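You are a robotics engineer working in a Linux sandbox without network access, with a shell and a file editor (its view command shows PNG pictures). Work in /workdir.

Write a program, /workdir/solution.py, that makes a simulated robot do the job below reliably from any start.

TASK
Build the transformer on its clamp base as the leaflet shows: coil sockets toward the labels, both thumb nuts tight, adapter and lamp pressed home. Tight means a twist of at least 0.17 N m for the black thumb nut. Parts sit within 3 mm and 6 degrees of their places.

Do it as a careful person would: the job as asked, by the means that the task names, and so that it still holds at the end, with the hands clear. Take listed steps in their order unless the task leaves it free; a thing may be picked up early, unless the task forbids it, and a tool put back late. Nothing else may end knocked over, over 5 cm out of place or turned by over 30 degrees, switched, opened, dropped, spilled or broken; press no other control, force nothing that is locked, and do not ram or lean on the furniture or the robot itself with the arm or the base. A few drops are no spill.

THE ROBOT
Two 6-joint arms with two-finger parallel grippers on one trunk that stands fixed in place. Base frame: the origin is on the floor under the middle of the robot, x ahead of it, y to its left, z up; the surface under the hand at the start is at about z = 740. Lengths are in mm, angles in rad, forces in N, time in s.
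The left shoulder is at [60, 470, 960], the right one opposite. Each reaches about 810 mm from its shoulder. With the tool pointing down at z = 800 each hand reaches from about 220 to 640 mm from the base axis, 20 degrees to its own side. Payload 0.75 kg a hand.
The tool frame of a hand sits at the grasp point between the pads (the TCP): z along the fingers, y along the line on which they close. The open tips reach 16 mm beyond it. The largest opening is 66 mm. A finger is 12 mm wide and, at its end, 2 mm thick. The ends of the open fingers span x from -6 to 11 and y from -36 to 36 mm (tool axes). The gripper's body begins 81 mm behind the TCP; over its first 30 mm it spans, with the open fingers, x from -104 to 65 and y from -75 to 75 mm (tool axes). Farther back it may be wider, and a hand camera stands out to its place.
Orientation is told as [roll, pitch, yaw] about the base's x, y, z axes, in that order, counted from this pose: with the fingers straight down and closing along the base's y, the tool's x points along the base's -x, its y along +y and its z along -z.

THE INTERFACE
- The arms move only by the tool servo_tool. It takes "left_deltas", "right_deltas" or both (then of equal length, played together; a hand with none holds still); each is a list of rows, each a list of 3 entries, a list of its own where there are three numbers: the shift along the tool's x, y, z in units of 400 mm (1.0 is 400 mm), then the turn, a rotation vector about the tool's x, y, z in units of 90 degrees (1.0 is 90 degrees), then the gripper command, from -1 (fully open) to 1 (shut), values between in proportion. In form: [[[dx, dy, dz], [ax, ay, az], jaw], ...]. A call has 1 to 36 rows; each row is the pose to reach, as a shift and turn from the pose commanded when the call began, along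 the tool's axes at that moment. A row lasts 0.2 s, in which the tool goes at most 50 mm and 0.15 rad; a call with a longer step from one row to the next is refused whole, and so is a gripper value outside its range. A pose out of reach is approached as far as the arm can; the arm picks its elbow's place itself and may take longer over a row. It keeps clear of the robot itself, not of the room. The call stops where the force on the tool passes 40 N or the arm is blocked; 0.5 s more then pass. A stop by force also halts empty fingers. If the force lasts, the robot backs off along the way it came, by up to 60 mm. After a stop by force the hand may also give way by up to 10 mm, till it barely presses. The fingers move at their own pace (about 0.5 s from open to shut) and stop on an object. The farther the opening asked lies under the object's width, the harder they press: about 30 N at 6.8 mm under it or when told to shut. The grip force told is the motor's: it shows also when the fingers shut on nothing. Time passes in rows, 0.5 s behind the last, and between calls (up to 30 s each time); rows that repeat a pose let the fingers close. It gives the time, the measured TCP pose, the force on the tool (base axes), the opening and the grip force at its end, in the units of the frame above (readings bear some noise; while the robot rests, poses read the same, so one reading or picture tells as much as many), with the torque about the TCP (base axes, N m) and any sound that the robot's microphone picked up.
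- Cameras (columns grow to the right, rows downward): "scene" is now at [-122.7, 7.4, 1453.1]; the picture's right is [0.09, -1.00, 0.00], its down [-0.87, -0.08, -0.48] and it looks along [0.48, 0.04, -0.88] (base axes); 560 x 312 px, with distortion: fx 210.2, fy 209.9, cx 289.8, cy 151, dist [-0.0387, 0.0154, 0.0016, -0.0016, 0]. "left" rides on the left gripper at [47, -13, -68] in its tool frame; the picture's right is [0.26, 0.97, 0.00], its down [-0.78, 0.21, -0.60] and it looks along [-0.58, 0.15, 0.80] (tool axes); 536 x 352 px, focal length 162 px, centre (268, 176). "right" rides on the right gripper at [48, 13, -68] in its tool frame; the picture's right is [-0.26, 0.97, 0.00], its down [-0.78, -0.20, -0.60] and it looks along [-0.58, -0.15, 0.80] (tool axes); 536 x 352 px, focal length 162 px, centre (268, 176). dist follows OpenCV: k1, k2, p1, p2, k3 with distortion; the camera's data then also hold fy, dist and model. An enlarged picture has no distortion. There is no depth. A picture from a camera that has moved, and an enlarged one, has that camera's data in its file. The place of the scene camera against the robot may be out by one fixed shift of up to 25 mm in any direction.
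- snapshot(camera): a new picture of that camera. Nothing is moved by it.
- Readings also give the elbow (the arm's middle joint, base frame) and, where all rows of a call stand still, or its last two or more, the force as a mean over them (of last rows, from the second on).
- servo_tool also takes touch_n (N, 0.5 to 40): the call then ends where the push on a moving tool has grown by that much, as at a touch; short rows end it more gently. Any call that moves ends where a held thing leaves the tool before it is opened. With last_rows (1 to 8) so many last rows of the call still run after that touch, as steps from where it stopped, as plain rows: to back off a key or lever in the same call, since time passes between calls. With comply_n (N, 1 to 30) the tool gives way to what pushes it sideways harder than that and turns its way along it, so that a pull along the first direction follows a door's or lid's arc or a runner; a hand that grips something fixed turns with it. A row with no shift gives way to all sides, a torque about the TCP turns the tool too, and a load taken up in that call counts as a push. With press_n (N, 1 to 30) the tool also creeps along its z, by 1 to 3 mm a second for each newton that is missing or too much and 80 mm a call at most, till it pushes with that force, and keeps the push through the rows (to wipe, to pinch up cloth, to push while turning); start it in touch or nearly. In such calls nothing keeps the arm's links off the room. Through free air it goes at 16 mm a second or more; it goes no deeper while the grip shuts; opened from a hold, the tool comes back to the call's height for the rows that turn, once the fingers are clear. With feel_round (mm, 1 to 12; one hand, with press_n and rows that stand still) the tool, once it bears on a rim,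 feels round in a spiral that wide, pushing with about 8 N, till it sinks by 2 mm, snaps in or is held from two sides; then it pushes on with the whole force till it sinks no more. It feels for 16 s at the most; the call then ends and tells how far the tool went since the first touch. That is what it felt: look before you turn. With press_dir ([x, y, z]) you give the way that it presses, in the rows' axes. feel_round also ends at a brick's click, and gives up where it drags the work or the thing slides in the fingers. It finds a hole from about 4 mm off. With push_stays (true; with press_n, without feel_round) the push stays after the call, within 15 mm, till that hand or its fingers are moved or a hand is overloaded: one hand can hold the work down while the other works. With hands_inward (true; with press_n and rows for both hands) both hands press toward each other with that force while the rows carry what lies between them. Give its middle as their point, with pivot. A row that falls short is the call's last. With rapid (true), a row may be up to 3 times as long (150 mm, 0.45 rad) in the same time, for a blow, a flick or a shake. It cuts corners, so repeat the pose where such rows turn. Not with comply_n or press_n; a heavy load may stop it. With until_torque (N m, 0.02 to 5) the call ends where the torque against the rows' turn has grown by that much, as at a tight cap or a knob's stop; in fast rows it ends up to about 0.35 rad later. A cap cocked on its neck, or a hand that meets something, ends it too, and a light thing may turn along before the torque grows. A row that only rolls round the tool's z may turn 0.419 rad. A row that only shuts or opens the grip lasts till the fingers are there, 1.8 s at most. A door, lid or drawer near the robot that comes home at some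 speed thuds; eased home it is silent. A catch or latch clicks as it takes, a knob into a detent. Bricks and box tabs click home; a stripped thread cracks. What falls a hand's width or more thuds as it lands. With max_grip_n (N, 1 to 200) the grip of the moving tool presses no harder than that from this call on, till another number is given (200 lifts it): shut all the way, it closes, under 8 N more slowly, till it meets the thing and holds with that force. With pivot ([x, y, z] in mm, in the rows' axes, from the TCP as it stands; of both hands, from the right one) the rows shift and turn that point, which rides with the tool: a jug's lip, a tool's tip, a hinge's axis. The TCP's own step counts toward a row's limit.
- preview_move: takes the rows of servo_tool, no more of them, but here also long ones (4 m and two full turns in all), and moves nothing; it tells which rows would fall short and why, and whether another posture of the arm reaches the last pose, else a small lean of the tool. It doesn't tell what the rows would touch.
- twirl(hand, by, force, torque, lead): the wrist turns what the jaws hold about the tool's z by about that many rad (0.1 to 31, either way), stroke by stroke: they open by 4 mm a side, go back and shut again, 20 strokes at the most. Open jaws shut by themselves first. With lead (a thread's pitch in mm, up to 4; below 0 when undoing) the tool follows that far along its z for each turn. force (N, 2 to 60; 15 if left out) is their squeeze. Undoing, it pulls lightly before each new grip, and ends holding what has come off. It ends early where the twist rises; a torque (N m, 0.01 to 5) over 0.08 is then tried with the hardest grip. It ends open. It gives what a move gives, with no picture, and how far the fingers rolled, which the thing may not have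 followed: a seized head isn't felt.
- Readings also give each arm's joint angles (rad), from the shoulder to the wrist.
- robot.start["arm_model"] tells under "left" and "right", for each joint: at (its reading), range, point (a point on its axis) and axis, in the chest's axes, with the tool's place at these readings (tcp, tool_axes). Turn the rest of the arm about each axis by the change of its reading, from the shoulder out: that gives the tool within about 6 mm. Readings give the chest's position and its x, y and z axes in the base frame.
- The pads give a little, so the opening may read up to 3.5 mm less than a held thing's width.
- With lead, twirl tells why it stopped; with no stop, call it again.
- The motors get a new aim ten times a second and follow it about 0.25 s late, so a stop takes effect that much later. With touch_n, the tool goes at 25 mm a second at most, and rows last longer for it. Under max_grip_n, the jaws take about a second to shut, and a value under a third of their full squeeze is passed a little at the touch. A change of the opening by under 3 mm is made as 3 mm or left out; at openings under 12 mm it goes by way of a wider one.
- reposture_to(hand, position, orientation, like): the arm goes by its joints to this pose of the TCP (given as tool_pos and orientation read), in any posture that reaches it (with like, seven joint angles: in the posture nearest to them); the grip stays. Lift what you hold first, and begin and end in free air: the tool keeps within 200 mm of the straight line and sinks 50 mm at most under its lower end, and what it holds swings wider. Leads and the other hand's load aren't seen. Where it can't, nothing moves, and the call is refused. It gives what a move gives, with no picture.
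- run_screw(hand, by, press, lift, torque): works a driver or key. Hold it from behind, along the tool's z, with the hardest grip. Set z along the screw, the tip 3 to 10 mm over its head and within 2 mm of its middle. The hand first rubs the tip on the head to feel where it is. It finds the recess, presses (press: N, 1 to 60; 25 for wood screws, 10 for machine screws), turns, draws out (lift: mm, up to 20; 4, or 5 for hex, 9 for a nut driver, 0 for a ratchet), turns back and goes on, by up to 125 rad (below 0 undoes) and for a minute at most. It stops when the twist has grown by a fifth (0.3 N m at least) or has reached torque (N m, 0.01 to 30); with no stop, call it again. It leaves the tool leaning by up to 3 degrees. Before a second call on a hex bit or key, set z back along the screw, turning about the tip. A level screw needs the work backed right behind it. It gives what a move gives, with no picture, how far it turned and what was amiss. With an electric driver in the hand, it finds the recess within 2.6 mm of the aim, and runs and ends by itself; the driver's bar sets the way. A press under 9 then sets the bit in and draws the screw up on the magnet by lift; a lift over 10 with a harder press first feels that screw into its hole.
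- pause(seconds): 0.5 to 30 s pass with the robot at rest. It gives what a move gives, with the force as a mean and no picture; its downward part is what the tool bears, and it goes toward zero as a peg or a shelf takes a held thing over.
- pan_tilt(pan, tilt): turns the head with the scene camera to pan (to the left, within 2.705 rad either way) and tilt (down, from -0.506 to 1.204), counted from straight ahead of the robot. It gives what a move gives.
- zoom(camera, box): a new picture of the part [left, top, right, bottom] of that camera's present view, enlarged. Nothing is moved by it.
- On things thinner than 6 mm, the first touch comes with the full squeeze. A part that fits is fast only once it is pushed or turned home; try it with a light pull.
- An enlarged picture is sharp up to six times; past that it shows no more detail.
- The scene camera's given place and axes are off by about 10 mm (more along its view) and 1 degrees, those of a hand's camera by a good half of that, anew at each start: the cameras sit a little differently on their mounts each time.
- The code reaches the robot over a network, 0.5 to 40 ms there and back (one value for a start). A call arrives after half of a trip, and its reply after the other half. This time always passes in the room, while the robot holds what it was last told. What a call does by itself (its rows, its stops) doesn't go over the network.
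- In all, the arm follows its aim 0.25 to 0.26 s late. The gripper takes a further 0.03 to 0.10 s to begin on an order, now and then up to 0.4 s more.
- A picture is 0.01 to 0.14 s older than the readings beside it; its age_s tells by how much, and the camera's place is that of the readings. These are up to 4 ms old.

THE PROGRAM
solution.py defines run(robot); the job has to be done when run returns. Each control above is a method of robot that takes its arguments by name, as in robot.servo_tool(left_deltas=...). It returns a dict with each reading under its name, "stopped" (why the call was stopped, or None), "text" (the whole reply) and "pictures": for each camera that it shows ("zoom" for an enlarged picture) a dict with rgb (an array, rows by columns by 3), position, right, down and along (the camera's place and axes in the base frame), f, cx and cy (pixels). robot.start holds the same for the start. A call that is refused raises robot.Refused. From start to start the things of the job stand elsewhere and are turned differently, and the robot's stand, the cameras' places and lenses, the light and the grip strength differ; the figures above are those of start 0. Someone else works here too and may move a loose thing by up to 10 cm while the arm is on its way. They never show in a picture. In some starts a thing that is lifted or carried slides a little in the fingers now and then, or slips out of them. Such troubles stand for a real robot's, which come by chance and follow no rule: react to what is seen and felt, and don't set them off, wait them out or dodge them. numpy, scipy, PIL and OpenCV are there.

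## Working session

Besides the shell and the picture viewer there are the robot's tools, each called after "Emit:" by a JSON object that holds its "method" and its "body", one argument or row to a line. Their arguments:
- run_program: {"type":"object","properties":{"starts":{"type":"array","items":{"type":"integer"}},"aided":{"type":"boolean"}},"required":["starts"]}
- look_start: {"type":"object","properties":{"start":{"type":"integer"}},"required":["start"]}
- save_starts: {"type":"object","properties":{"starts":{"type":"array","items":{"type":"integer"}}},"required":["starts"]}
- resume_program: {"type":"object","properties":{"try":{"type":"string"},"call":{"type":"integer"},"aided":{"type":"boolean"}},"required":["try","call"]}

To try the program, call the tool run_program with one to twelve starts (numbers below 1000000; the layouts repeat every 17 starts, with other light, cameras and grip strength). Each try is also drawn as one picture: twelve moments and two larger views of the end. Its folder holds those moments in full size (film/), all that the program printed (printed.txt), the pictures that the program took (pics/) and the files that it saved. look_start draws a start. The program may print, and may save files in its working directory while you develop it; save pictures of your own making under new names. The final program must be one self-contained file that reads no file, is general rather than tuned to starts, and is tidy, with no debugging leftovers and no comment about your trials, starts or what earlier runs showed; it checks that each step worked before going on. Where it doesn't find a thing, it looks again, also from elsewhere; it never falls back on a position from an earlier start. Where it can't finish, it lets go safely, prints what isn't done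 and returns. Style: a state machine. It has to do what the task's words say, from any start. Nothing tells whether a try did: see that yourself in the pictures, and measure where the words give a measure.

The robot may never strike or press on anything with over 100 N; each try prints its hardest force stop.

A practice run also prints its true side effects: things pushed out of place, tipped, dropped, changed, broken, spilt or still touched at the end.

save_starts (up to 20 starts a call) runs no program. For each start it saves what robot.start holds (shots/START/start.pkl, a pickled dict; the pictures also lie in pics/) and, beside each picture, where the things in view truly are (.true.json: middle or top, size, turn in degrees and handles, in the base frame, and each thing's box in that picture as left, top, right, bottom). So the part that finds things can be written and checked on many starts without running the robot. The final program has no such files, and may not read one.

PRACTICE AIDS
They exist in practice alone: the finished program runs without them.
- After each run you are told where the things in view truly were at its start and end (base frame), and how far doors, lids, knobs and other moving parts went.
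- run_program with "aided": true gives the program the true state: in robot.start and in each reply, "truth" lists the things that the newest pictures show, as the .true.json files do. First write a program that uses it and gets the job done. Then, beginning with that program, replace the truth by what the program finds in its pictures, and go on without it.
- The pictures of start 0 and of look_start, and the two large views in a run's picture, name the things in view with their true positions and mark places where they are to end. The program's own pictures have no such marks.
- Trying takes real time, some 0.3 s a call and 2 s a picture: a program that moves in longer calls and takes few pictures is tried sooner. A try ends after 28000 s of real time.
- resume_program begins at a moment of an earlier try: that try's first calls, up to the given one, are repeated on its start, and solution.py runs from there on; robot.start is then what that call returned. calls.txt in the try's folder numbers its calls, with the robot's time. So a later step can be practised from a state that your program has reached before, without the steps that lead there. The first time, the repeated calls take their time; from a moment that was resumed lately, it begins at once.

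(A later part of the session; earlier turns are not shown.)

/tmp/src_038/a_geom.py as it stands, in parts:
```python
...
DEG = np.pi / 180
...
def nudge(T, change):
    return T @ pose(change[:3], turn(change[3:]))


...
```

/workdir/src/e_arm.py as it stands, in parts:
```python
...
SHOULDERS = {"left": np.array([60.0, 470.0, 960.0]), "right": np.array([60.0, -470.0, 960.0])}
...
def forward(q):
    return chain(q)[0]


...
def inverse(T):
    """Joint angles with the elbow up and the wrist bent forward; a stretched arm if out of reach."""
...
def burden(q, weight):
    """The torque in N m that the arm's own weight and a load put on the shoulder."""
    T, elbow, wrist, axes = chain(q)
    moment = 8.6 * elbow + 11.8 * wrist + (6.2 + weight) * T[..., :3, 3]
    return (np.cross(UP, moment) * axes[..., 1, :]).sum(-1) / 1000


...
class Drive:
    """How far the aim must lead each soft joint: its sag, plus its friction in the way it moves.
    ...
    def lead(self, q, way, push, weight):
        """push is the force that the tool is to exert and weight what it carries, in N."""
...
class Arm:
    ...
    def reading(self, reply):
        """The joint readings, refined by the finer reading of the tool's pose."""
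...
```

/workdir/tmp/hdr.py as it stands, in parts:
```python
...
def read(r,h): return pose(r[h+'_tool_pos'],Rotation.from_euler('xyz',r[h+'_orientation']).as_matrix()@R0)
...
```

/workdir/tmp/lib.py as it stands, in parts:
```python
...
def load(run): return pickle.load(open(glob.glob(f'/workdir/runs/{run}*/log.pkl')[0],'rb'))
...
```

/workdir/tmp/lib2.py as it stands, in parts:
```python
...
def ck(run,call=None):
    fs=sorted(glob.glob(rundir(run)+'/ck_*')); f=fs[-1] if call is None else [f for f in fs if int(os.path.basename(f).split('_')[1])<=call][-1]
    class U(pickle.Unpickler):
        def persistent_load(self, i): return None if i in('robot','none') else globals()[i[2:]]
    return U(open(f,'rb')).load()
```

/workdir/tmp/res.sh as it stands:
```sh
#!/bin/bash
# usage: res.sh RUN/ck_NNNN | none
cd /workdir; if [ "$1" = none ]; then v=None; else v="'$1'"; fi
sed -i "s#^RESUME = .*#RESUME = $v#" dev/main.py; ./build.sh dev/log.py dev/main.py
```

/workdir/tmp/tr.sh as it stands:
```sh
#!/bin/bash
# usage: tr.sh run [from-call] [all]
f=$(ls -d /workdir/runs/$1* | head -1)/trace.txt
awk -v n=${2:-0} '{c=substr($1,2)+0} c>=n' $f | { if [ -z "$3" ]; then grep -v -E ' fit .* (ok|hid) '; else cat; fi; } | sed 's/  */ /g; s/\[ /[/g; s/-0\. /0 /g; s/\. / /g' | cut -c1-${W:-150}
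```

View /workdir/runs/048_start88/film.png

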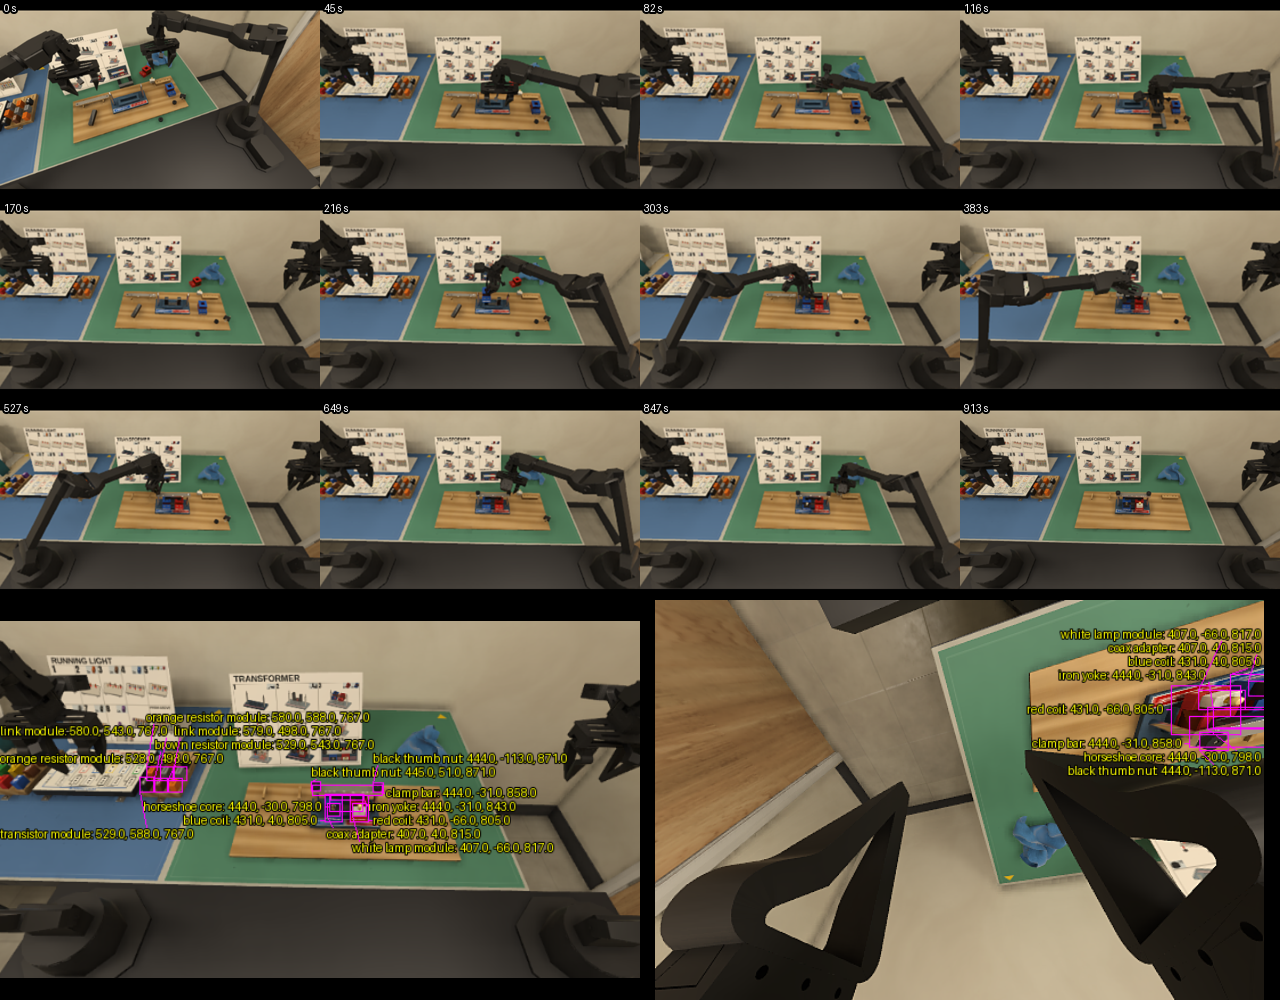

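```bash
cd /workdir && sed -i 's/^MAX_CALLS = .*/MAX_CALLS = 75/' dev/main.py && tmp/res.sh none && cat src/f_plan.py
```

```text
2732 solution.py


# ---------------------------------------------------------------------------
# Free space, as a map of heights
# ---------------------------------------------------------------------------

class Ground:
    """The height of the table and the things on it, for each square mm."""

    CORNER, SIZE = np.array([100, -620]), np.array([800, 1280])
    ROBOT_PLATFORM = 180, 849.0  # up to this x, so high, with the margin that the servo keeps
    NEIGHBOURS = 525, 830.0  # from this y on, so high

    def __init__(self, things):
        self.heights = np.full(self.SIZE, TABLE_TOP, np.float32)
        self.heights[:self.ROBOT_PLATFORM[0] - self.CORNER[0]] = self.ROBOT_PLATFORM[1]
        self.heights[:, self.NEIGHBOURS[0] - self.CORNER[1]:] = self.NEIGHBOURS[1]
        for thing in things:
            for solid in thing.shape.solids:
                self._raise(solid, shifted(thing.place, 25 * UP * (thing.kind is LEAFLET)))  # a wider berth for the leaflet

    def _raise(self, solid, T):
        corners = self.cell(apply(T, solid.corners))
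        (x0, y0), (x1, y1) = corners.min(0), corners.max(0) + 1
        x, y = np.arange(x0, x1)[:, None] + self.CORNER[0], np.arange(y0, y1) + self.CORNER[1]
        top, bottom = np.inf, -np.inf
        for a, b, c, d in solid.planes @ inv(T):
            level = -(a * x + b * y + d) / (max(c, 1e-6) if c >= 0 else min(c, -1e-6))
            top, bottom = (np.minimum(top, level), bottom) if c >= 0 else (top, np.maximum(bottom, level))
        patch = self.heights[x0:x1, y0:y1]
        np.maximum(patch, np.where(top > bottom, top, 0), out=patch)

    def cell(self, points):
        return np.clip((points[..., :2] - self.CORNER + 0.5).astype(np.int32), 0, self.SIZE - 1)

    def under(self, points):
        cell = self.cell(points)
        return self.heights[cell[..., 0], cell[..., 1]]

    def settle(self, kind, T, ceiling=np.inf):
        """Where a thing let go at T comes to rest on what is not above ceiling, and whether it lies flat there."""
        for tipped in range(3):
            points, centre = apply(T, kind.skin), apply(T, kind.balance)
            floor = np.minimum(self.under(points), ceiling)
            if np.ptp(floor) < 0.5 and not tipped:
                return shifted(T, UP * (floor - points[:, 2]).max()), True
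            levers = np.c_[np.ones(len(points)), (points - centre)[:, :2]]
            lift, a, b = linprog([1, 0, 0], -levers, points[:, 2] - floor, bounds=[(None, None)] + [(-0.15, 0.15)] * 2).x
            T = pose(centre + lift * UP, turn((b, -a, 0))) @ pose(-centre) @ T
        return T, False


class Space(Ground):
    """The ground grown by several margins, to test points for the room they have."""

    ROOMS = np.array([1, 3, 6, 9, 12, 18, 36, 48, 60, 72])

    def __init__(self, things):
        super().__init__(things)
        grown, layers = self.heights, []
        cross, square = (cv2.getStructuringElement(shape, (3, 3)) for shape in (cv2.MORPH_CROSS, cv2.MORPH_RECT))
        for room in range(1, self.ROOMS[-1] + 1):
            grown = cv2.dilate(grown, square) + 1 if room % 3 == 1 else np.maximum(cv2.dilate(grown, cross), grown + 1)
            if room in self.ROOMS:
                layers.append((grown * 16).astype(np.int16))
        self.layers = np.stack(layers).ravel()

    def grown(self, points, room, wider=0):
        """The height under points of the ground grown by room; wider goes that many layers further."""
        layer = np.clip(np.searchsorted(self.ROOMS, room) + wider, 0, len(self.ROOMS) - 1)
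        cell = self.cell(points)
        return self.layers[(layer * self.SIZE[0] + cell[..., 0]) * self.SIZE[1] + cell[..., 1]] / np.float32(16)

    def cramped(self, points, room, wider=0):
        return self.grown(points, room, wider) > points[..., 2]


def carried(T, points):
    """The points of a body at each of the poses T."""
    return points.astype(np.float32) @ np.swapaxes(T[:, :3, :3], 1, 2).astype(np.float32) + T[:, None, :3, 3].astype(np.float32)


def body(arm, q, opening):
    """Points on the hand and along the forearm for each of the postures, and the room they need."""
    T, elbow, wrist, _ = chain(q)
    skin, room = hand_skin(arm.side, 2 * round(opening / 2 + 0.3))
    hand = carried(arm.root.place @ T, np.vstack([skin, [(0, 0, -150), (0, 0, -175)]]))
    forearm = apply(arm.root.place, wrist[:, None] + np.linspace(0, 1, 8)[:, None] * (elbow - wrist)[:, None])
    return np.concatenate([hand, forearm.astype(np.float32)], 1), np.r_[room, 36, 36, np.full(8, 48)]


def posture_costs(space, arm, T, weight, opening, lift, lenient=False):
    """What it costs to stand at each tool pose and to rise from it by lift; infinite if that cannot be."""
    q, above, leeway = arm.posture_for(T), arm.posture_for(pose(lift * UP) @ T), 0.08 * lenient
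    cost = np.maximum(strain(q, leeway), strain(above, leeway)) + np.where(np.abs(q - above).max(1) < 0.7 + leeway, 0, np.inf)
    overload = np.maximum(burden(q, weight) - arm.strength + 0.5, 0)
    cost += 0.7 * overload + np.where(overload > 0.5, np.where(q[:, 1] > 1.1 + leeway, np.inf, 3 * ramp(q[:, 1], 0.9, 1.1)), 0)
    for grudge in arm.grudges:
        cost += np.exp(-(((T - grudge) * (2, 2, 2, 0.02)) ** 2).sum((1, 2)))
    possible = np.flatnonzero(np.isfinite(cost))
    for batch in np.array_split(possible, len(possible) // 1000 + 1):
        points, room = body(arm, q[batch], opening)
        hit = space.cramped(points[:, room > lenient], room[room > lenient], -lenient).any(1)
        cost[batch[hit]] = np.inf
        points = points[~hit]
        cost[batch[~hit]] += 0.1 * np.sqrt(space.cramped(points, room, 1).sum(1)) + 0.04 * np.sqrt(space.cramped(points, room, 2).sum(1))
    return cost


# ---------------------------------------------------------------------------
# Paths through free space
# ---------------------------------------------------------------------------

def raised(q, height, way=UP):
    """The posture with the hand higher up, drawn in toward the shoulder where it must be."""
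    T = shifted(forward(q), height * way)
    wrist = T[:3, 3] - HAND_LENGTH * T[:3, 2]
    limit = np.sqrt(max(max(585, norm(chain(q)[2])) ** 2 - wrist[2] ** 2, 1))
    T[:2, 3] -= unit(wrist[:2]) * max(norm(wrist[:2]) - limit, 0)
    return np.clip(inverse(T), np.minimum(LOWEST, q), np.maximum(HIGHEST, q))


def folding(arm, q, shoulder, random, daring):
    """Waypoints from q that fold the hand in under the arm, so that the shoulder can rise to an angle."""
    swung = q + random.normal(0, 0.3 * daring) * np.array([1, 0, 0, 0, 0, 0])
    folded = np.array([swung[0], q[1], 0.5, 0, 2.15, np.clip(q[5] + random.normal(0, daring), -2.8, 2.8)])
    while burden(folded, arm.weight) > arm.strength - 0.2:
        folded[2] += 0.03
    return [swung, folded, folded + max(q[1] - shoulder, 0.3) * np.array([0, -1, 1, 0, 0, 0])]


def plan_path(space, arm, goal):
    """Waypoints from the arm's posture to goal that keep the hand and its load clear."""
    start = arm.posture
    load = apply(arm.load.local, arm.load.kind.skin) if arm.load else np.zeros((0, 3))
    if start[1] - goal[1] < 0.07:
        goal = arm.within_strength(start, goal)

    def crowding(a, b):
        """For postures from a to b: whether the arm is cramped, and whether it is near anything."""
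        q = np.linspace(a, b, int(norm((b - a) * (600, 600, 450, 230, 230, 120)) / 6) + 2)
        points, room = body(arm, q, arm.opening)
        points = np.concatenate([points, carried(arm.root.place @ forward(q), load)], 1)
        room = np.r_[room, np.ones(len(load))]
        return space.cramped(points, room, -1).any(1), space.cramped(points, np.maximum(room + 6, 12)).any(1)

    def too_heavy(a, b):
        return (a[1] - b[1]) * arm.overloaded(np.linspace(a, b, 12)).mean() > 0.01

    def clear(way):
        return not any(too_heavy(a, b) or crowding(a, b)[1].any() for a, b in zip(way, way[1:]))

    def exits(q, leaving):
        """Lists of waypoints that lead from q into the open."""
        found = [] if crowding(q, q)[1][0] else [[q]]
        way = [q]
        for height in (25, 55, 95, 145, 205):
            above = raised(q, height)
            if leaving:
                above = arm.within_strength(q, above)
            elif arm.overloaded(q):
                above = above if above[1] < q[1] else with_shoulder_at(q[1], above)
            way = way + [above]
            hit, near = crowding(way[-2], way[-1])
            if hit[2:].any():
                break
            if not near[-1]:
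                straight = not crowding(q, way[-1])[0][2:].any() and height < 60
                found.append([q, way[-1]] if straight else [q, way[1], way[-1]] if len(way) < 5 else [q, way[2], way[-1]])
        return found

    def length(way):
        return sum(norm((b - a) * (500, 500, 300, 200, 200, 120)) + 40 for a, b in zip(way, way[1:]))

    if length([start, goal]) < 130 and not too_heavy(start, goal) and not crowding(start, goal)[0].any():
        return [goal]
    pairs = sorted(itertools.product(exits(start, True), exits(goal, False)), key=lambda p: length(p[0] + p[1][::-1]))
    for out, into in pairs:
        if clear([out[-1], into[-1]]):
            return out[1:] + into[::-1]
    random = np.random.default_rng(0)
    for attempt in range(400 if pairs else 0):
        out, into = pairs[random.integers(len(pairs))]
        a, b, daring = out[-1], into[-1], 0.5 + attempt / 130
        if arm.overloaded(a) and (attempt % 2 or b[1] < a[1]):
            vias = folding(arm, a, b[1], random, daring)
        else:
            detour = random.normal((0, -0.3, 0.15, 0, 0, 0), (0.2, 0.25, 0.25, 0.4, 0.4, 0.5)) * daring
            vias = [np.clip((a + b) / 2 + detour, LOWEST + 0.1, HIGHEST - 0.1)]
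        if clear([a, *vias, b]):
            return out[1:] + vias + into[::-1]
    raise Setback(f"no free path for the {arm.side} arm")


# ---------------------------------------------------------------------------
# Choosing a grasp, and where to set a part down if one grasp cannot do it all
# ---------------------------------------------------------------------------

GRASP_PLAY, RELEASE_PLAY = 10.0, 6.0


def hand_fits(kind, tool, opening, up):
    """Whether the hand can come down to the pose tool, in a part's frame, without meeting the part."""
    skin, room = hand_skin("left", opening)
    rise = unit(up - (up @ tool[:3, 1]) * tool[:3, 1])
    points = np.vstack([apply(tool, skin) + height * rise for height in (0, 15, 35)])
    near = np.linalg.norm(points - kind.shape.middle, axis=1) < kind.shape.radius + 6
    return (kind.shape.gap(points[near]) > np.tile(np.where(room > 3, 5, -0.1), 3)[near]).all()


def insecurity(kind, tools, points, up):
    """A cost for grasps that lean, close up and down, or let the part's weight turn it between the pads."""
    axis = tools[:, :3, 1]
    twist = (np.cross(kind.balance - points, up) * axis).sum(1) * kind.weight
    return 0.7 * (1 + tools[:, :3, 2] @ up) + 4 * (axis @ up) ** 2 + (twist / 70) ** 2


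class Grasps:
    """All the proper ways to hold a kind of part: tool poses in the part's frame."""

    def __init__(self, kind):
        rows = []
        for point, axis, width, cost in kind.grips:
            first = unit(np.cross(axis, UP if abs(axis[2]) < 0.5 else X_AXIS))
            for angle, side, depth in itertools.product(np.arange(48) * 7.5 * DEG, SIDES, (6.5, 3.0)):
                z, y = turn(angle * axis) @ first, side * axis
                R = np.c_[np.cross(y, z), y, z]
                rows.append((pose(point + R @ (depth * UP - FINGERTIP), R), point, width, cost + (6.5 - depth) / 7))
        self.kind, self._usable = kind, {}
        self.tool, self.point, self.width, self.cost = map(np.array, zip(*rows))

    def usable(self, up):
        """The grasps that can be taken from above while the part's direction up is up, and their costs."""
        key = tuple(np.round(up, 2) + 0.0)
        if key not in self._usable:
            index = np.flatnonzero((np.abs(self.tool[:, :3, 1] @ up) < 0.5) & (self.tool[:, :3, 2] @ up < -0.2))
            index = np.array([i for i in index if hand_fits(self.kind, self.tool[i], self.width[i], up)], int)
            self._usable[key] = index, self.cost[index] + insecurity(self.kind, self.tool[index], self.point[index], up)
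        return self._usable[key]

    def transfer(self, arm, i, rest=None):
        return Transfer(arm, self.tool[i], self.point[i], self.tool[i, :3, 1], self.width[i], self.width[i],
                        self.width[i] + GRASP_PLAY, to_seat=rest is None, rest=rest)


grasps_of = functools.lru_cache(Grasps)


def hold_costs(space, arms, kind, places, play, lift, wanted=None):
    """Costs, for each place, of each pair of an arm and a grasp."""
    grasps = grasps_of(kind)
    usable = [grasps.usable(T[2, :3]) for T in places]
    at = np.concatenate([np.full(len(index), k) for k, (index, _) in enumerate(usable)])
    index, own = (np.concatenate(column) for column in zip(*usable))
    costs = np.full((len(places), len(arms), len(grasps.tool)), np.inf, np.float32)
    for (a, arm), width in itertools.product(enumerate(arms), set(grasps.width)):
        some = (grasps.width[index] == width) & (True if wanted is None else wanted[a, index])
        T = np.asarray(places)[at[some]] @ grasps.tool[index[some]]
        costs[at[some], a, index[some]] = own[some] + posture_costs(space, arm, T, kind.weight, width + play, lift)
    return costs


def nearest_twin(kind, R, to):
    """The turn R or one that looks the same, whichever tips the part least from the turn to."""
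    return max((R @ twin for twin in kind.twins), key=lambda other: other[2] @ to[2] + 0.01 * np.trace(other.T @ to))


def tipping(kind, R, rests):
    """The least turn, along the part's own axes, that tips it from the turn R into one of the rests."""
    up = max((rest[2] @ twin for rest in rests for twin in kind.twins), key=lambda up: up @ R[2])
    return unit(np.cross(up, R[2])) * np.arccos(np.clip(up @ R[2], -1, 1))


def resting_places(space, kind, turns):
    """Poses in which the part can be set down on free patches of the board."""
    free = (np.abs(space.heights - BOARD_TOP) < 0.3).astype(np.uint8)
    room = cv2.distanceTransform(free, cv2.DIST_L2, 3)[::5, ::5]
    cells = np.stack(np.indices(room.shape), -1) * 5 + space.CORNER
    farthest = np.max([np.linalg.norm(cells - shoulder[:2], axis=2) for shoulder in SHOULDERS.values()], 0)
    merit = np.where(room > 12, np.minimum(room, 45) - farthest / 6, -np.inf)
    places = []
    for _ in range(14):
        if not np.isfinite(merit.max()):
            break
        spot = cells[np.unravel_index(merit.argmax(), merit.shape)]
        merit[np.linalg.norm(cells - spot, axis=2) < 22 + len(places) / len(turns) / 3] = -np.inf
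        for R, yaw in itertools.product(turns, np.arange(18) * 20 * DEG):
            R = rot_z(yaw) @ R
            T = pose(np.r_[spot - (R @ kind.shape.middle)[:2], BOARD_TOP - (kind.skin @ R[2]).min()], R)
            skin = apply(T, kind.skin)
            if space.under(skin).min() > BOARD_TOP - 1 and not space.cramped(skin * (1, 1, 0) + (BOARD_TOP + 7) * UP, 6).any():
                places.append(T)
    return places


@dataclasses.dataclass
class Transfer:
    """One pick and place: who takes the part how, and whether to its seat or to a resting place.

    The fingers close on the part's point along its axis. It is width wide if they meet it squarely,
    and span wide as they come; they come with the opening."""

    arm: Arm
    grasp: np.ndarray
    point: np.ndarray
    axis: np.ndarray
    width: float
    span: float
    opening: float
    to_seat: bool = False
    rest: np.ndarray = None


def cheapest(costs):
    return np.unravel_index(costs.argmin(), costs.shape)


@functools.lru_cache
def surface(kind):
    ends = zip(kind.shape.corners.min(0), kind.shape.corners.max(0))
    grid = np.stack(np.meshgrid(*(np.linspace(a, b, int((b - a) / 2) + 1) for a, b in ends)), -1).reshape(-1, 3)
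    return grid[np.abs(kind.shape.gap(grid) + 0.7) < 1.2]


def pinched(kind, tool, width):
    """From where to where along the tool's y a part lies between the fingers, if both get a hold on it."""
    x, y, z = (apply(inv(tool), surface(kind)) - FINGERTIP).T
    between = (z < 0) & (np.abs(x) < 5 - 0.36 * z) & (np.abs(y) < 0.7 * width + 4)
    y, z = y[between], z[between]
    if len(y) and np.ptp(y) > width - 2 and max(z[y < y.min() + 2].min(), z[y > y.max() - 2].min()) < -4:
        return y.min(), y.max()
    return np.nan, np.nan


def plan_removal(space, arms, part, count=50000):
    """A transfer that only takes the part elsewhere, if need be by a skew or shallow grasp."""
    kind, up, random = part.kind, part.place[2, :3], np.random.default_rng(0)
    grips = [*kind.grips, *kind.poor_grips]
    picks = random.choice([i for i, grip in enumerate(grips) if abs(grip[1] @ up) < 0.85], count)
    point, axis, width, cost = (np.array(column, float)[picks] for column in zip(*grips))
    axis, depth = axis * random.choice(SIDES, (count, 1)), random.uniform(-2, 7, count)
    y = unit(axis + random.normal(size=(count, 3)) * random.choice((0, 0.2, 0.3, 0.4), (count, 1)))
    x = unit(np.cross(y, random.normal(-up, 0.8, (count, 3))))
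    z, skew = np.cross(x, y), np.arccos(np.minimum((y * axis).sum(1), 1))
    tools = np.tile(np.eye(4), (count, 1, 1))
    tools[:, :3] = np.stack([x, y, z, point - FINGERTIP[0] * x + (depth - FINGERTIP[2])[:, None] * z], -1)
    cost += (1 + cost) * ((skew / (20 * DEG)) ** 2 + (7 - depth) / 7) + insecurity(kind, tools, point, up)
    proper, options = np.flatnonzero((skew < 36 * DEG) & (z @ up < -0.3)), []
    for arm, nominal in itertools.product(arms, set(width)):
        index = proper[width[proper] == nominal]
        index = index[np.isfinite(strain(arm.posture_for(part.place @ tools[index])))][:3000]
        rough = cost[index] + posture_costs(space, arm, part.place @ tools[index], kind.weight, nominal + RELEASE_PLAY, 40)
        index = index[np.argsort(rough)[:min(np.isfinite(rough).sum(), 300)]]
        low, high = np.reshape([pinched(kind, tools[i], nominal) for i in index], (-1, 2)).T
        centred, span = tools[index], np.maximum(high - low, nominal)
        centred[:, :3, 3] += y[index] * (low + high)[:, None] / 2
        openings = 2 * np.ceil((span + RELEASE_PLAY) / 2)
        for opening in set(openings[openings <= FULL_OPENING]):
            some = np.flatnonzero(openings == opening)
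            totals = cost[index[some]] + (3 * (span[some] / nominal - 1)) ** 2
            totals += posture_costs(space, arm, part.place @ centred[some], kind.weight, opening, 40)
            options += [(total, Transfer(arm, centred[k], point[i], axis[i], nominal, span[k], opening))
                        for total, k, i in zip(totals, some, index[some]) if np.isfinite(total)]
    options.sort(key=lambda option: option[0])
    return next((option for _, option in options if hand_fits(kind, option.grasp, option.opening, up)), None)


def plan_transfer(space, arms, step):
    """The first transfer of the cheapest chain that brings the step's part to its seat."""
    kind, now, regrasp = step.part.kind, step.part.place, 2.5
    grasps = grasps_of(kind)
    taking = hold_costs(space, arms, kind, [now], GRASP_PLAY, 40)[0]
    if np.isinf(taking.min()):
        return None
    goals = [step.goal @ pose(rotation=twin) for twin in kind.twins]
    ending = hold_costs(space, arms, kind, goals, RELEASE_PLAY, step.depth + 14)
    to_go = (ending + np.array([step.awkwardness(goal @ grasps.tool) for goal in goals])[:, None]).min(0)
    a, g = cheapest(taking + to_go)
    best = taking[a, g] + to_go[a, g]
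    direct = grasps.transfer(arms[a], g) if np.isfinite(best) else None
    if best <= taking.min() + to_go.min() + regrasp:
        return direct

    turns = [nearest_twin(kind, R, now[:3, :3]) for R in kind.rests]
    nearest = max(range(len(turns)), key=lambda k: turns[k][2] @ now[2, :3])
    for chosen, wanted in (([turns[k] for k in {0, nearest}], np.isfinite(taking) | np.isfinite(to_go)), (turns, None)):
        places = resting_places(space, kind, chosen)
        if not places:
            continue
        holding = hold_costs(space, arms, kind, places, GRASP_PLAY, 40, wanted)
        onward = to_go
        for _ in range(1 if wanted is not None else 3):
            from_place = (holding + onward).min((1, 2)) + regrasp
            setting_down = holding + from_place[:, None, None]
            onward = np.minimum(to_go, setting_down.min(0))
        total = taking + setting_down
        p, a, g = cheapest(total)
        if total[p, a, g] < best:
            return grasps.transfer(arms[a], g, places[p])
        if direct:
            break
    return direct


def turning_pose(arm, nut):
    """The hand around a nut, as upright as the arm's reach allows, with the last joint in the middle of its range."""
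    centre = nut.place[:3, 3]
    out = unit((centre - arm.root.place[:3, 3]) * (1, 1, 0))
    leans, y = np.arange(0, 30, 0.25) * DEG, np.cross(UP, out)
    axes = np.outer(np.sin(leans), out) - np.outer(np.cos(leans), UP)
    poses = np.array([pose(centre - 15.4 * z, np.c_[np.cross(y, z), y, z]) for z in axes])
    return poses[np.argmin((leans / (15 * DEG)) ** 2 + 4 * ramp(arm.posture_for(poses)[:, 2], 0.85, 0.3) ** 2)]
```

Emit:
{"method": "run_program", "body": {
  "starts": [88],
  "aided": true
}}

```text
start 88: the program ran to its end; ended at 114 s after 76 calls; force stops 1, the hardest at 40 N; side effects: none; picture: runs/049_start88/film.png
truly, at the start (base frame, mm): horseshoe core middle [613.0, -40.0, 750.0], turned -87.0 degrees; iron yoke middle [408.0, 176.0, 759.0], turned 161.0 degrees; clamp bar middle [522.0, 165.0, 764.0], turned -90.0 degrees; blue coil middle [432.0, -280.0, 771.0], turned -90.0 degrees; red coil middle [655.0, -188.0, 762.0], turned -157.0 degrees; black thumb nut middle [272.0, -159.0, 747.0], turned 11.0 degrees; black thumb nut middle [345.0, -270.0, 756.0], turned 90.0 degrees; coax adapter middle [370.0, -336.0, 757.0], turned -126.0 degrees; white lamp module middle [559.0, -206.0, 757.0], turned 77.0 degrees; clamp base middle [445.0, -30.0, 813.0], turned -90.0 degrees; transformer kit board middle [435.0, -30.0, 754.0], turned -90.0 degrees
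truly, at the end (base frame, mm): horseshoe core middle [403.0, -177.0, 759.0], turned 1.0 degrees; iron yoke middle [408.0, 176.0, 759.0], turned 161.0 degrees; clamp bar middle [522.0, 165.0, 764.0], turned -90.0 degrees; blue coil middle [433.0, -280.0, 771.0], turned -90.0 degrees; red coil middle [655.0, -188.0, 762.0], turned -157.0 degrees; black thumb nut middle [272.0, -159.0, 747.0], turned 11.0 degrees; black thumb nut middle [345.0, -270.0, 756.0], turned 90.0 degrees; coax adapter middle [370.0, -336.0, 757.0], turned -126.0 degrees; white lamp module middle [559.0, -206.0, 757.0], turned 77.0 degrees; transformer kit board middle [435.0, -30.0, 754.0], turned -90.0 degrees; clamp base middle [445.0, -30.0, 813.0], turned -90.0 degrees; blue cloth middle [764.0, -325.0, 763.0], its own corners [[787.0, -283.0, 741.0], [835.0, -395.0, 746.0], [657.0, -360.0, 741.0], [706.0, -201.0, 747.0]], 20% lying open; orange resistor module middle [528.0, 498.0, 767.0], turned -90.0 degrees; brown resistor module middle [529.0, 543.0, 767.0], turned -90.0 degrees; transistor module middle [529.0, 588.0, 767.0], turned -90.0 degrees; link module middle [579.0, 498.0, 767.0], turned -90.0 degrees
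core: the right arm was stopped: stopped in row 33 (right hand): the force on the tool passed its limit at 40 N (the readings are from after the stop); the commanded pose is now the measured one
```

```bash
cd /workdir && W=170 tmp/tr.sh 049_start88 40 | head -40; python - <<'E'
import pickle,numpy as np
np.set_printoptions(precision=2,suppress=True,linewidth=200)
L=pickle.load(open('runs/049_start88/log.pkl','rb'))
for i in range(59,70):
    n,k,r,t=L[i]
    if n in('servo_tool','reposture_to'):
        d=k.get('right_deltas')
        core=[t for t in r.get('truth',[]) if 'core' in t['name']]
        print(i,n,len(d) if d else '',r['clock'],r['right_tool_pos'],r['right_orientation'],r['right_ft_force'],r['right_joint angles'],r['right_gripper_width'],r.get('heard'),core and (core[0]['centre'],core[0]['tilt']))
E
```

```text
[40 61s] == check (79)
[40 61s] == choose (79)
[40 61s] core right at [611.3 -43 750.1 68.4 70.5 70.6] grasp [-36.7 16.8 -7.2 36.6 48.2 -68.5] rest False
[40 61s] == approach (79)
[50 73s] locate right core False 1.55 [612.4 -42.6 750 68 71.4 71.4] 0.65
[50 73s] == grasp (94)
[54 80s] off [-9.9 4.3 -15.1 -0.3 0.2 -0.1]
[56 81s] off [-8.3 4.9 -12.6 -0.1 0.1 -0.1]
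[58 82s] off [-1.3 -0.8 -0.8 0.4 -0.2 0.2]
[59 84s] width 22.3 20.0 28.2
[61 86s] in hand [-1.6 -1.9 -1.3 1.2 0.1 -0.8]
[61 86s] == carry (105)
[61 86s] == set_down (105)
[62 94s] SETBACK core the right arm was stopped: stopped in row 33 (right hand): the force on the tool passed its limit at 40 N (the readings are from after the stop); th
[62 94s] == recover (113)
[66 96s] fit r core NO n57 s0.13 v0.93 m11 [0.9 -0.4 -2 -0.9 -1.1 0.1]
[67 96s] == carry (118)
[67 96s] == set_down (118)
59 servo_tool 3 83.9 [606.8, -73.1, 769.5] [0.306, -0.593, -0.088] [6.6, 5.1, 0.3] [0.672, 1.035, 0.0, 1.0, -0.326, 0.485, 0.906] 22.3 None ([613.0, -39.0, 750.0], 90)
60 servo_tool 6 85.8 [607.0, -74.6, 799.4] [0.21, -0.532, -0.056] [-5.6, -6.9, -9.4] [0.679, 1.031, 0.0, 0.86, -0.271, 0.726, 0.831] 22.0 None ([612.0, -42.0, 777.0], 94)
62 servo_tool 36 93.6 [563.0, -453.0, 810.3] [-0.326, 0.323, -0.545] [-23.0, -2.4, -2.3] [0.07, 1.094, 0.0, 0.66, -0.093, 1.834, 0.555] 19.7 None ([567.0, -424.0, 785.0], 125)
63 servo_tool 4 95.1 [563.5, -452.4, 828.9] [-0.34, 0.324, -0.553] [-1.4, 0.1, -13.1] [0.072, 1.093, 0.0, 0.604, -0.099, 1.901, 0.559] 19.7 None ([567.0, -424.0, 803.0], 125)
64 reposture_to  95.8 [564.1, -452.9, 830.7] [-0.342, 0.321, -0.555] [-17.4, -1.7, -5.6] [0.072, 1.093, 0.0, 0.599, -0.101, 1.904, 0.56] 19.7 None ([568.0, -424.0, 805.0], 125)
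68 servo_tool 36 104.3 [419.4, -277.0, 935.5] [0.222, 0.042, 1.084] [2.8, 0.7, -11.3] [0.421, 0.337, 0.0, 1.55, 0.148, 1.428, -0.693] 19.9 None ([384.0, -262.0, 925.0], 106)
69 servo_tool 17 108.2 [438.5, -177.1, 798.7] [-0.037, -0.265, 1.621] [1.3, 1.1, -1.5] [0.571, 0.569, 0.0, 1.684, 0.311, 0.747, -1.262] 19.7 None ([405.0, -176.0, 778.0], 88)
```

```bash
cd /workdir && cat tmp/lib2.py | head -30; cat src/i_bench.py
```

```text
import os
exec(open('/workdir/tmp/lib.py').read())
say=lambda *a:None
def rundir(run): return glob.glob(f'/workdir/runs/{run}*')[0]
def picture(run,call):
    d=rundir(run); log=load(run); z=[i for i,l in enumerate(log) if l[0]=='zoom']
    files=sorted(glob.glob(d+'/pics/*_zoom.png'),key=lambda f:int(os.path.basename(f).split('_')[0]))
    files=files[len(files)-len(z):]
    p=dict(log[call][2]['pictures']['zoom']); p['rgb']=cv2.imread(files[z.index(call)])[...,::-1]; return p
def fitcase(run,name):
    c=pickle.load(open(f'{rundir(run)}/fits/{name}.pkl','rb')); v=View(picture(run,c['call']),c['gain'])
    bl=[(globals()[n].shape if isinstance(n,str) and isinstance(globals()[n],Kind) else globals()[n] if isinstance(n,str) else fingers(round(n)),T,m) for n,T,m in c['blockers']]
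    return c,v,bl
def dq(c): return np.r_[c[:3], c[3:] / DEG].round(1)
def pq(T): return np.r_[T[:3, 3], turn_of(T) / DEG].round(1)
def draw(view,fits,k=1.5):
    im = np.clip(view.rgb, 0, 255).astype(np.uint8)[..., ::-1]
    im = cv2.resize(cv2.LUT(im, (255 * (np.arange(256) / 255) ** .7).astype(np.uint8)), None, fx=k, fy=k, interpolation=cv2.INTER_CUBIC)
    for f in fits:
        if not hasattr(f, 'edge'): continue
        for p, w in zip(view.project(apply(f.T, f.edge.local)), f.weight):
            x, y = ((p + .5) * k - .5).round().astype(int)
            cv2.rectangle(im, (x, y), (x + 1, y + 1), (0, 255, 0) if w > .5 else (255, 0, 255), -1)
    return im
def ck(run,call=None):
    fs=sorted(glob.glob(rundir(run)+'/ck_*')); f=fs[-1] if call is None else [f for f in fs if int(os.path.basename(f).split('_')[1])<=call][-1]
    class U(pickle.Unpickler):
        def persistent_load(self, i): return None if i in('robot','none') else globals()[i[2:]]
    return U(open(f,'rb')).load()


# ---------------------------------------------------------------------------
# The bench: arms, cameras and things as the robot believes them to be
# ---------------------------------------------------------------------------

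def sliding(part, shift, angle):
    """The covariance of a held part that slides (mm) and turns (degrees) between the pads."""
    across = adjoint(inv(part.local) @ pose(FINGERTIP - 5 * UP))
    return across @ spread((shift, shift / 6, shift), (angle / 4, angle, angle / 6)) @ across.T


class Bench:
    WORK_AREA = np.array([(x, y, z) for x, z in ((190, 740), (740, 900)) for y in (-450, 490)])

    def __init__(self, robot):
        self.robot, self.belief = robot, Belief()
        self.arms = [Arm(robot, side, self.belief) for side in SHOULDERS]
        self.eyes = {arm: Camera(robot, arm.side, arm.camera) for arm in self.arms}
        self.head = Camera(robot, "scene", Node(self.belief, None, np.eye(4), spread(1, 1)))
        self.things = [Thing(self.belief, name, kind) for name, kind in (
            ("board", BOARD), ("leaflet", LEAFLET), ("base", BASE), ("red coil", RED_COIL), ("blue coil", BLUE_COIL),
            ("bar", BAR), ("core", CORE), ("yoke", YOKE), ("lamp", LAMP), ("adapter", ADAPTER),
            ("thumb nut", NUT), ("thumb nut", NUT))]
        self.board, self.leaflet, self.base, _, _, self.bar = self.things[:6]
        for thing in self.things:
            thing.haunts += [(self.board, T, spread((2, 2, 0.3), (0.5, 0.5, 2))) for T in STORAGE.get(thing.kind, ())]
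        self.decoys = []  # (kind, point) of finds that a closer look did not bear out

    def others(self, *skipped):
        """The known things that are not in a hand."""
        held = [arm.load for arm in self.arms]
        return [thing for thing in self.things if thing.known and thing not in skipped and thing not in held]

    # Moving

    def go(self, arm, T):
        """Takes the tool to T along a free path."""
        arm.travel(plan_path(Space(self.others()), arm, arm.posture_for(T)))

    def rise(self, arm, least=35.0):
        """Lifts the hand: an empty one along its pads, a loaded one straight up until its load comes clear."""
        across = arm.place[:3, 1]
        way = unit(UP - across[2] * across)
        if arm.load:
            skin, way = apply(arm.load.place, arm.load.kind.skin), UP
            least = max(least, (Space(self.others()).grown(skin, 3) - skin[:, 2]).max() + 10)
        heights = np.linspace(0, least, int(least / 8) + 2)[1:]
        arm.follow([raised(arm.posture, height, way) for height in heights], dwell=1)

    def park(self, arm):
        T = pose((300, SHOULDERS[arm.side][1], 1080), TOOL_DOWN)
        if norm(arm.place[:3, 3] - T[:3, 3]) > 50:
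            self.go(arm, T)

    def make_room_for(self, arm):
        for other in self.arms:
            if other is not arm:
                self.park(other)

    def view_from(self, arm, point, distance, yaw, leans=(0, 15, 30, 45), ahead=0.3):
        """Brings the hand's camera to look at a point, from the robot's side or by yaw degrees from its own.

        leans: tilts of the hand to try.  ahead: how far beyond the fingertips the point is to be seen.
        Returns whether the arm can do that."""
        space = Space(self.others())
        for farther, lean in itertools.product((1, 1.25, 1.6), leans):
            R = rot_z(-yaw * DEG * np.sign(SHOULDERS[arm.side][1])) @ rot_y(-lean * DEG) @ TOOL_DOWN
            q = arm.posture_for(pose(point - R @ apply(arm.camera.local, farther * distance * unit(UP - ahead * Y_AXIS)), R))
            points, room = body(arm, q[None], FULL_OPENING)
            if strain(q) < 0.8 and not space.cramped(points, np.maximum(room + 6, 18)).any():
                self.make_room_for(arm)
                arm.travel(plan_path(space, arm, q))
                if arm.jaw < FULL_OPENING:
                    arm.set_jaw(FULL_OPENING)
                return True
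        return False

    # Seeing

    def blockers(self, camera, skipped):
        """What may hide the node skipped from a camera."""
        found = [(thing.shape, thing.place, 0.7) for thing in self.things
                 if thing.known and thing.root.known and thing not in (skipped, self.board)]
        for arm in self.arms:
            own = camera is self.eyes[arm]
            if skipped is not arm.tool:
                found.append((fingers(round(arm.opening)), arm.place, 1.2 if own else 4))
            if not own:
                _, elbow, wrist, _ = chain(arm.posture)
                found.append((HAND_BODY, arm.place, 8))
                for a, b in ((np.zeros(3), elbow), (elbow, wrist)):
                    axes = Rotation.align_vectors([b - a], [UP])[0].as_matrix()
                    found.append((LIMB, arm.root.place @ pose(a, axes), 12))
        back = inv(camera.node.place)
        return [(shape, back @ T, margin) for shape, T, margin in found]

    def fit(self, camera, view, node, shape=None, least=0.3):
        """Corrects the belief if the view shows a thing about where it is expected.

        Returns the share of its edges that were found: 0 if that is under least, None if it is hidden."""
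        T, _, covariance = self.belief.link(camera.node, node)
        covariance, blockers = covariance + self.fit_error(T), self.blockers(camera, node)
        fit = Fit(view, shape or node.shape, T, covariance, blockers)
        if any(node is arm.load and camera is self.eyes[arm] for arm in self.arms):
            slid = Fit(view, node.shape, T, covariance + sliding(node, 3, 4), blockers, seed=1)
            if slid.support > fit.support + 0.04:
                fit = slid
        if fit.support < 0.5 and fit.in_plain_view and not shape:
            wider = Fit(view, node.shape, T, 3 * covariance + spread(4, 2), blockers, seed=1)
            if wider.support > max(fit.support + 0.15, 0.55) and wider.in_plain_view:
                fit = wider
        surprise = fit.change @ np.linalg.solve(covariance, fit.change)
        say_fit(self, camera, view, node, fit, surprise)  #dev
        if fit.count < 15 or fit.support < np.interp(surprise, (30, 100), (least, 0.5)):
            return 0 if fit.in_plain_view else None
        if surprise > 30:
            if fit.count < 120 and fit.visible < 0.6:
                return None
            self.blame(camera, node, fit.change)
        self.take_in(camera, node, fit)
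        return fit.support

    @staticmethod
    def fit_error(T):
        """The error that remains in the fit of a thing at T in a camera's frame, most of it in depth."""
        sight = inv(T)[:3, 3]
        return spread(0.15 + 0.0003 * norm(sight), 0.25) + np.pad(0.005 ** 2 * np.outer(sight, sight), (0, 3))

    def take_in(self, camera, node, fit):
        self.belief.correct(self.belief.link(camera.node, node)[1], fit.information, fit.pull, self.fit_error(fit.T))

    def blame(self, camera, node, change):
        """Makes room in the belief for an unforeseen change: the thing has moved, or a hand is not where it seems."""
        hands = [arm.tool for arm in self.arms if (camera is self.eyes[arm]) != (node is arm.load)]
        for culprit in [node] + (hands if not isinstance(node.parent, Thing) else []):
            local = adjoint(inv(culprit.place) @ node.place) @ change
            if culprit in (self.board, self.leaflet, self.base):
                local[2:5] = 0
            culprit.doubt(np.outer(local, local))

    def measure(self, camera, things, framed=None, least=0.3):
        """Fits the things in one picture that holds them all, or those framed."""
        view = camera.look_at(np.vstack([apply(thing.place, thing.shape.corners) for thing in framed or things]))
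        return [self.fit(camera, view, thing, least=least) for thing in things]

    def measure_assembly(self, camera, framed, held=()):
        """Fits the base, all that is built on it and what is held over it, in one picture."""
        self.base.doubt(spread((0.3, 0.3, 0), (0, 0, 0.15)))
        things = [thing for thing in self.others() if thing.root is self.base]
        things = [*held, *sorted(things, key=lambda thing: thing is not self.base)]
        return dict(zip(things, self.measure(camera, things, framed)))

    def lay_on_ground(self, thing):
        """Takes in that a loose thing lies flat if it seems to lie nearly so, and never within the table."""
        if thing.parent:
            return
        kind, middle = thing.kind, pose(thing.shape.middle)
        tip = tipping(kind, thing.place[:3, :3], kind.rests)
        level = thing.place @ middle @ pose(rotation=turn(tip)) @ inv(middle)
        T, flat = Ground(self.others(thing)).settle(kind, level, thing.middle[2])
        if flat and norm(tip) < 5 * DEG and abs(T[2, 3] - level[2, 3]) < 3.5:
            thing.tie(T, spread((1000, 1000, 0.3), (0.3, 0.3, 1000), T))
        skin = apply(thing.place, kind.skin)
        sunk = (Ground([self.board]).under(skin) - skin[:, 2]).max()
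        if 0 < sunk < 3:
            thing.local = shifted(thing.local, sunk * UP)

    def locate(self, camera, view, thing, favourites=()):
        """Searches a whole view for a thing, at last also on top of the others; returns whether it is there."""
        thing.known = False
        ground = Ground([other for other in self.others(self.leaflet) if other.root.known])
        for on_things, enough in ((False, 0.62), (True, 0.8))[:2 if self.base.known and thing.kind.grips else 1]:
            search = Search(view, camera.node.place, thing.kind, ground, self.blockers(camera, thing), on_things)
            rating, T, covariance, fit = search.best(
                self.belief.link(self.board if self.board.known else None, camera.node)[2],
                [*favourites, *((node.place @ T, covariance) for node, T, covariance in thing.haunts if node.known)],
                [point for kind, point in self.decoys if kind is thing.kind],
                [(other.shape, inv(thing.place) @ other.place) for other in self.others() if other.root is thing])
            say('   locate', camera.name, thing.name, on_things, round(rating, 2), T is not None and pq(T), fit and round(fit.support, 2))  #dev
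            if rating > enough:
                thing.known, thing.seen_closely = True, camera is not self.head
                thing.put(None, T, covariance + spread((60, 60, 0), (0, 0, 20), T))
                self.take_in(camera, thing, fit)
                self.fit(camera, view, thing)
                break
        return thing.known

    def locate_near(self, arm, thing, point, reach, favourites=()):
        """Searches for a thing around a point through a hand's camera."""
        camera = self.eyes[arm]
        area = point + reach * np.array([(x, y, z) for x in SIDES for y in SIDES for z in (-0.1, 0.3)])
        return self.locate(camera, camera.panorama(area, 2.5 * norm(point - arm.camera.place[:3, 3])), thing, favourites)

    def aim_head(self, pan, tilt):
        self.robot.pan_tilt(pan=pan, tilt=tilt)
        told = View(self.robot.snapshot(camera="scene")["pictures"]["scene"]).told
        self.head.node.put(None, told, spread(15, 1.2))

    def survey(self):
        """Checks the loose things in the head camera's view, and searches it for those that are missing."""
        view = self.head.panorama(self.WORK_AREA, 1150)
        for thing in self.others():
            if not thing.parent:
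                thing.doubt(spread((2, 2, 0), (0, 0, min(2, 100 / thing.shape.radius)), thing.place))
                seen = self.fit(self.head, view, thing)
                thing.known = seen is None or seen > 0.45
        for thing in self.things:
            if not thing.known and self.locate(self.head, view, thing) and thing is self.base:
                self.board.flip(HALF_TURN[int(thing.place[:3, 1] @ self.board.place[:3, 1] < 0)])

    def hunt(self, thing):
        """Searches for a thing through the hands' cameras, also behind what hides it from the head."""
        behind = self.base.place[:3, 3] + (80, 0, 0) if self.base.known else np.array([500, 0, BOARD_TOP])
        for arm in self.arms:
            side = np.sign(SHOULDERS[arm.side][1])
            for point, yaw in ((behind + (0, 60 * side, 0), 90), ((520, 280 * side, BOARD_TOP), 45),
                               ((330, 280 * side, BOARD_TOP), 90), ((330, 60 * side, BOARD_TOP), 90)):
                if self.view_from(arm, np.array(point), 270, yaw) and self.locate_near(arm, thing, np.array(point), 140):
                    return True
        return False

    def see_fingers(self, arm):
        camera, shape = self.eyes[arm], fingers(round(arm.opening, 1))
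        self.fit(camera, camera.look_at(apply(arm.place, shape.point), 12), arm.tool, shape)

    def calibrate(self, arm):
        """Learns where the hand and its camera truly are from views of the fingers, the base and the board."""
        camera, point = self.eyes[arm], self.base.place[:3, 3] + (-20, 30 * np.sign(SHOULDERS[arm.side][1]), 40)
        for distance, yaw in ((340, 35), (290, 90), (280, 0)):
            if self.view_from(arm, point, distance, yaw, ahead=0):
                wide = camera.enlarge(camera.size / 2, 1)
                camera.balance(wide["rgb"])
                self.see_fingers(arm)
                if self.fit(camera, View(wide, camera.gain), self.base):
                    self.fit(camera, View(wide, camera.gain), self.board)
                    self.measure(camera, [self.base])
```

```bash
cd /workdir && cat > tmp/t70.py <<'E'
exec(open('/workdir/tmp/lib2.py').read())
import sys
run,call,side=sys.argv[1],int(sys.argv[2]),sys.argv[3]
log=load(run)
n,k,r,t=log[call]
job=ck(run,40)
arm=[a for a in job.bench.arms if a.side==side][0]
prev=[l for l in log[:call] if l[0] in('servo_tool','reposture_to')][-1][2]
q=arm.reading(prev); print(q, burden(q,2.5))
T0=forward(q+Drive().lead(q,np.array([0,-1,0,0,0,0]),np.zeros(3),2.5))
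for i,row in enumerate(k[side+'_deltas']):
    T=nudge(T0,np.r_[np.array(row[0])*400,np.array(row[1])*90*DEG]); qq=inverse(T)
    print(i+1,qq,(T[:3,3]+SHOULDERS[side]).round(0),burden(qq,2.5).round(1))
print(arm.reading(r),burden(arm.reading(r),2.5))
E
python tmp/t70.py 049_start88 62 right; grep -n "CORE =" -A6 src/b_parts.py
```

```text
[ 0.68  1.03  0.86 -0.27  0.73  0.83] 15.104528456986225
1 [ 0.68  0.96  0.83 -0.27  0.76  0.82] [616. -69. 853.] 15.1
2 [ 0.68  0.96  0.76 -0.26  0.86  0.8 ] [616. -70. 873.] 15.2
3 [ 0.68  0.96  0.7  -0.24  0.94  0.78] [614. -71. 891.] 15.2
4 [ 0.68  0.96  0.67 -0.24  0.98  0.77] [613. -71. 898.] 15.2
5 [ 0.68  0.96  0.65 -0.23  1.02  0.76] [612. -73. 905.] 15.1
6 [ 0.68  0.95  0.6  -0.23  1.1   0.75] [610. -79. 919.] 15.1
7 [ 0.68  0.95  0.53 -0.22  1.21  0.72] [603. -85. 938.] 15.0
8 [ 0.68  0.94  0.49 -0.21  1.27  0.71] [598. -88. 950.] 14.9
9 [ 0.68  0.94  0.48 -0.21  1.3   0.71] [596. -90. 955.] 14.9
10 [ 0.66  0.94  0.48 -0.21  1.3   0.7 ] [603. -99. 955.] 14.9
11 [ 0.62  0.94  0.47 -0.21  1.3   0.7 ] [ 615. -118.  955.] 14.9
12 [ 0.57  0.95  0.47 -0.21  1.3   0.7 ] [ 633. -148.  956.] 14.9
13 [ 0.52  0.95  0.46 -0.21  1.31  0.7 ] [ 649. -178.  956.] 14.9
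14 [ 0.47  0.95  0.45 -0.21  1.31  0.7 ] [ 664. -209.  956.] 14.9
15 [ 0.42  0.96  0.45 -0.21  1.31  0.7 ] [ 677. -240.  956.] 14.9
16 [ 0.36  0.96  0.44 -0.2   1.32  0.7 ] [ 689. -273.  956.] 14.9
17 [ 0.31  0.96  0.43 -0.2   1.32  0.7 ] [ 698. -306.  956.] 14.9
18 [ 0.26  0.97  0.42 -0.2   1.33  0.7 ] [ 706. -339.  956.] 14.9
19 [ 0.21  0.97  0.41 -0.2   1.33  0.7 ] [ 713. -373.  957.] 15.0
20 [ 0.16  0.98  0.4  -0.2   1.33  0.7 ] [ 717. -407.  957.] 15.0
21 [ 0.11  0.98  0.39 -0.2   1.34  0.69] [ 720. -437.  957.] 15.0
22 [ 0.08  0.99  0.39 -0.2   1.34  0.69] [ 720. -457.  957.] 15.0
23 [ 0.07  0.99  0.39 -0.2   1.34  0.69] [ 721. -465.  957.] 15.0
24 [ 0.07  0.99  0.42 -0.2   1.37  0.69] [ 712. -465.  944.] 14.9
25 [ 0.07  0.99  0.44 -0.19  1.42  0.67] [ 699. -464.  931.] 14.8
26 [ 0.07  0.99  0.48 -0.17  1.49  0.65] [ 678. -462.  913.] 14.7
27 [ 0.07  0.99  0.52 -0.16  1.57  0.62] [ 656. -461.  897.] 14.5
28 [ 0.07  0.99  0.56 -0.14  1.64  0.6 ] [ 634. -459.  884.] 14.3
29 [ 0.07  0.99  0.6  -0.12  1.72  0.58] [ 611. -457.  874.] 14.1
30 [ 0.07  0.99  0.64 -0.11  1.79  0.55] [ 588. -456.  866.] 13.9
31 [ 0.07  0.99  0.68 -0.09  1.87  0.53] [ 565. -454.  861.] 13.7
32 [ 0.07  0.99  0.72 -0.08  1.94  0.51] [ 543. -452.  859.] 13.5
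33 [ 0.07  0.99  0.76 -0.06  2.02  0.48] [ 521. -450.  859.] 13.3
34 [ 0.07  0.99  0.8  -0.05  2.09  0.46] [ 503. -448.  861.] 13.1
35 [ 0.07  0.99  0.82 -0.04  2.13  0.45] [ 492. -447.  863.] 13.0
36 [ 0.07  0.99  0.83 -0.03  2.15  0.44] [ 488. -447.  864.] 12.9
[ 0.07  1.09  0.66 -0.09  1.83  0.56] 13.856602270926242
```

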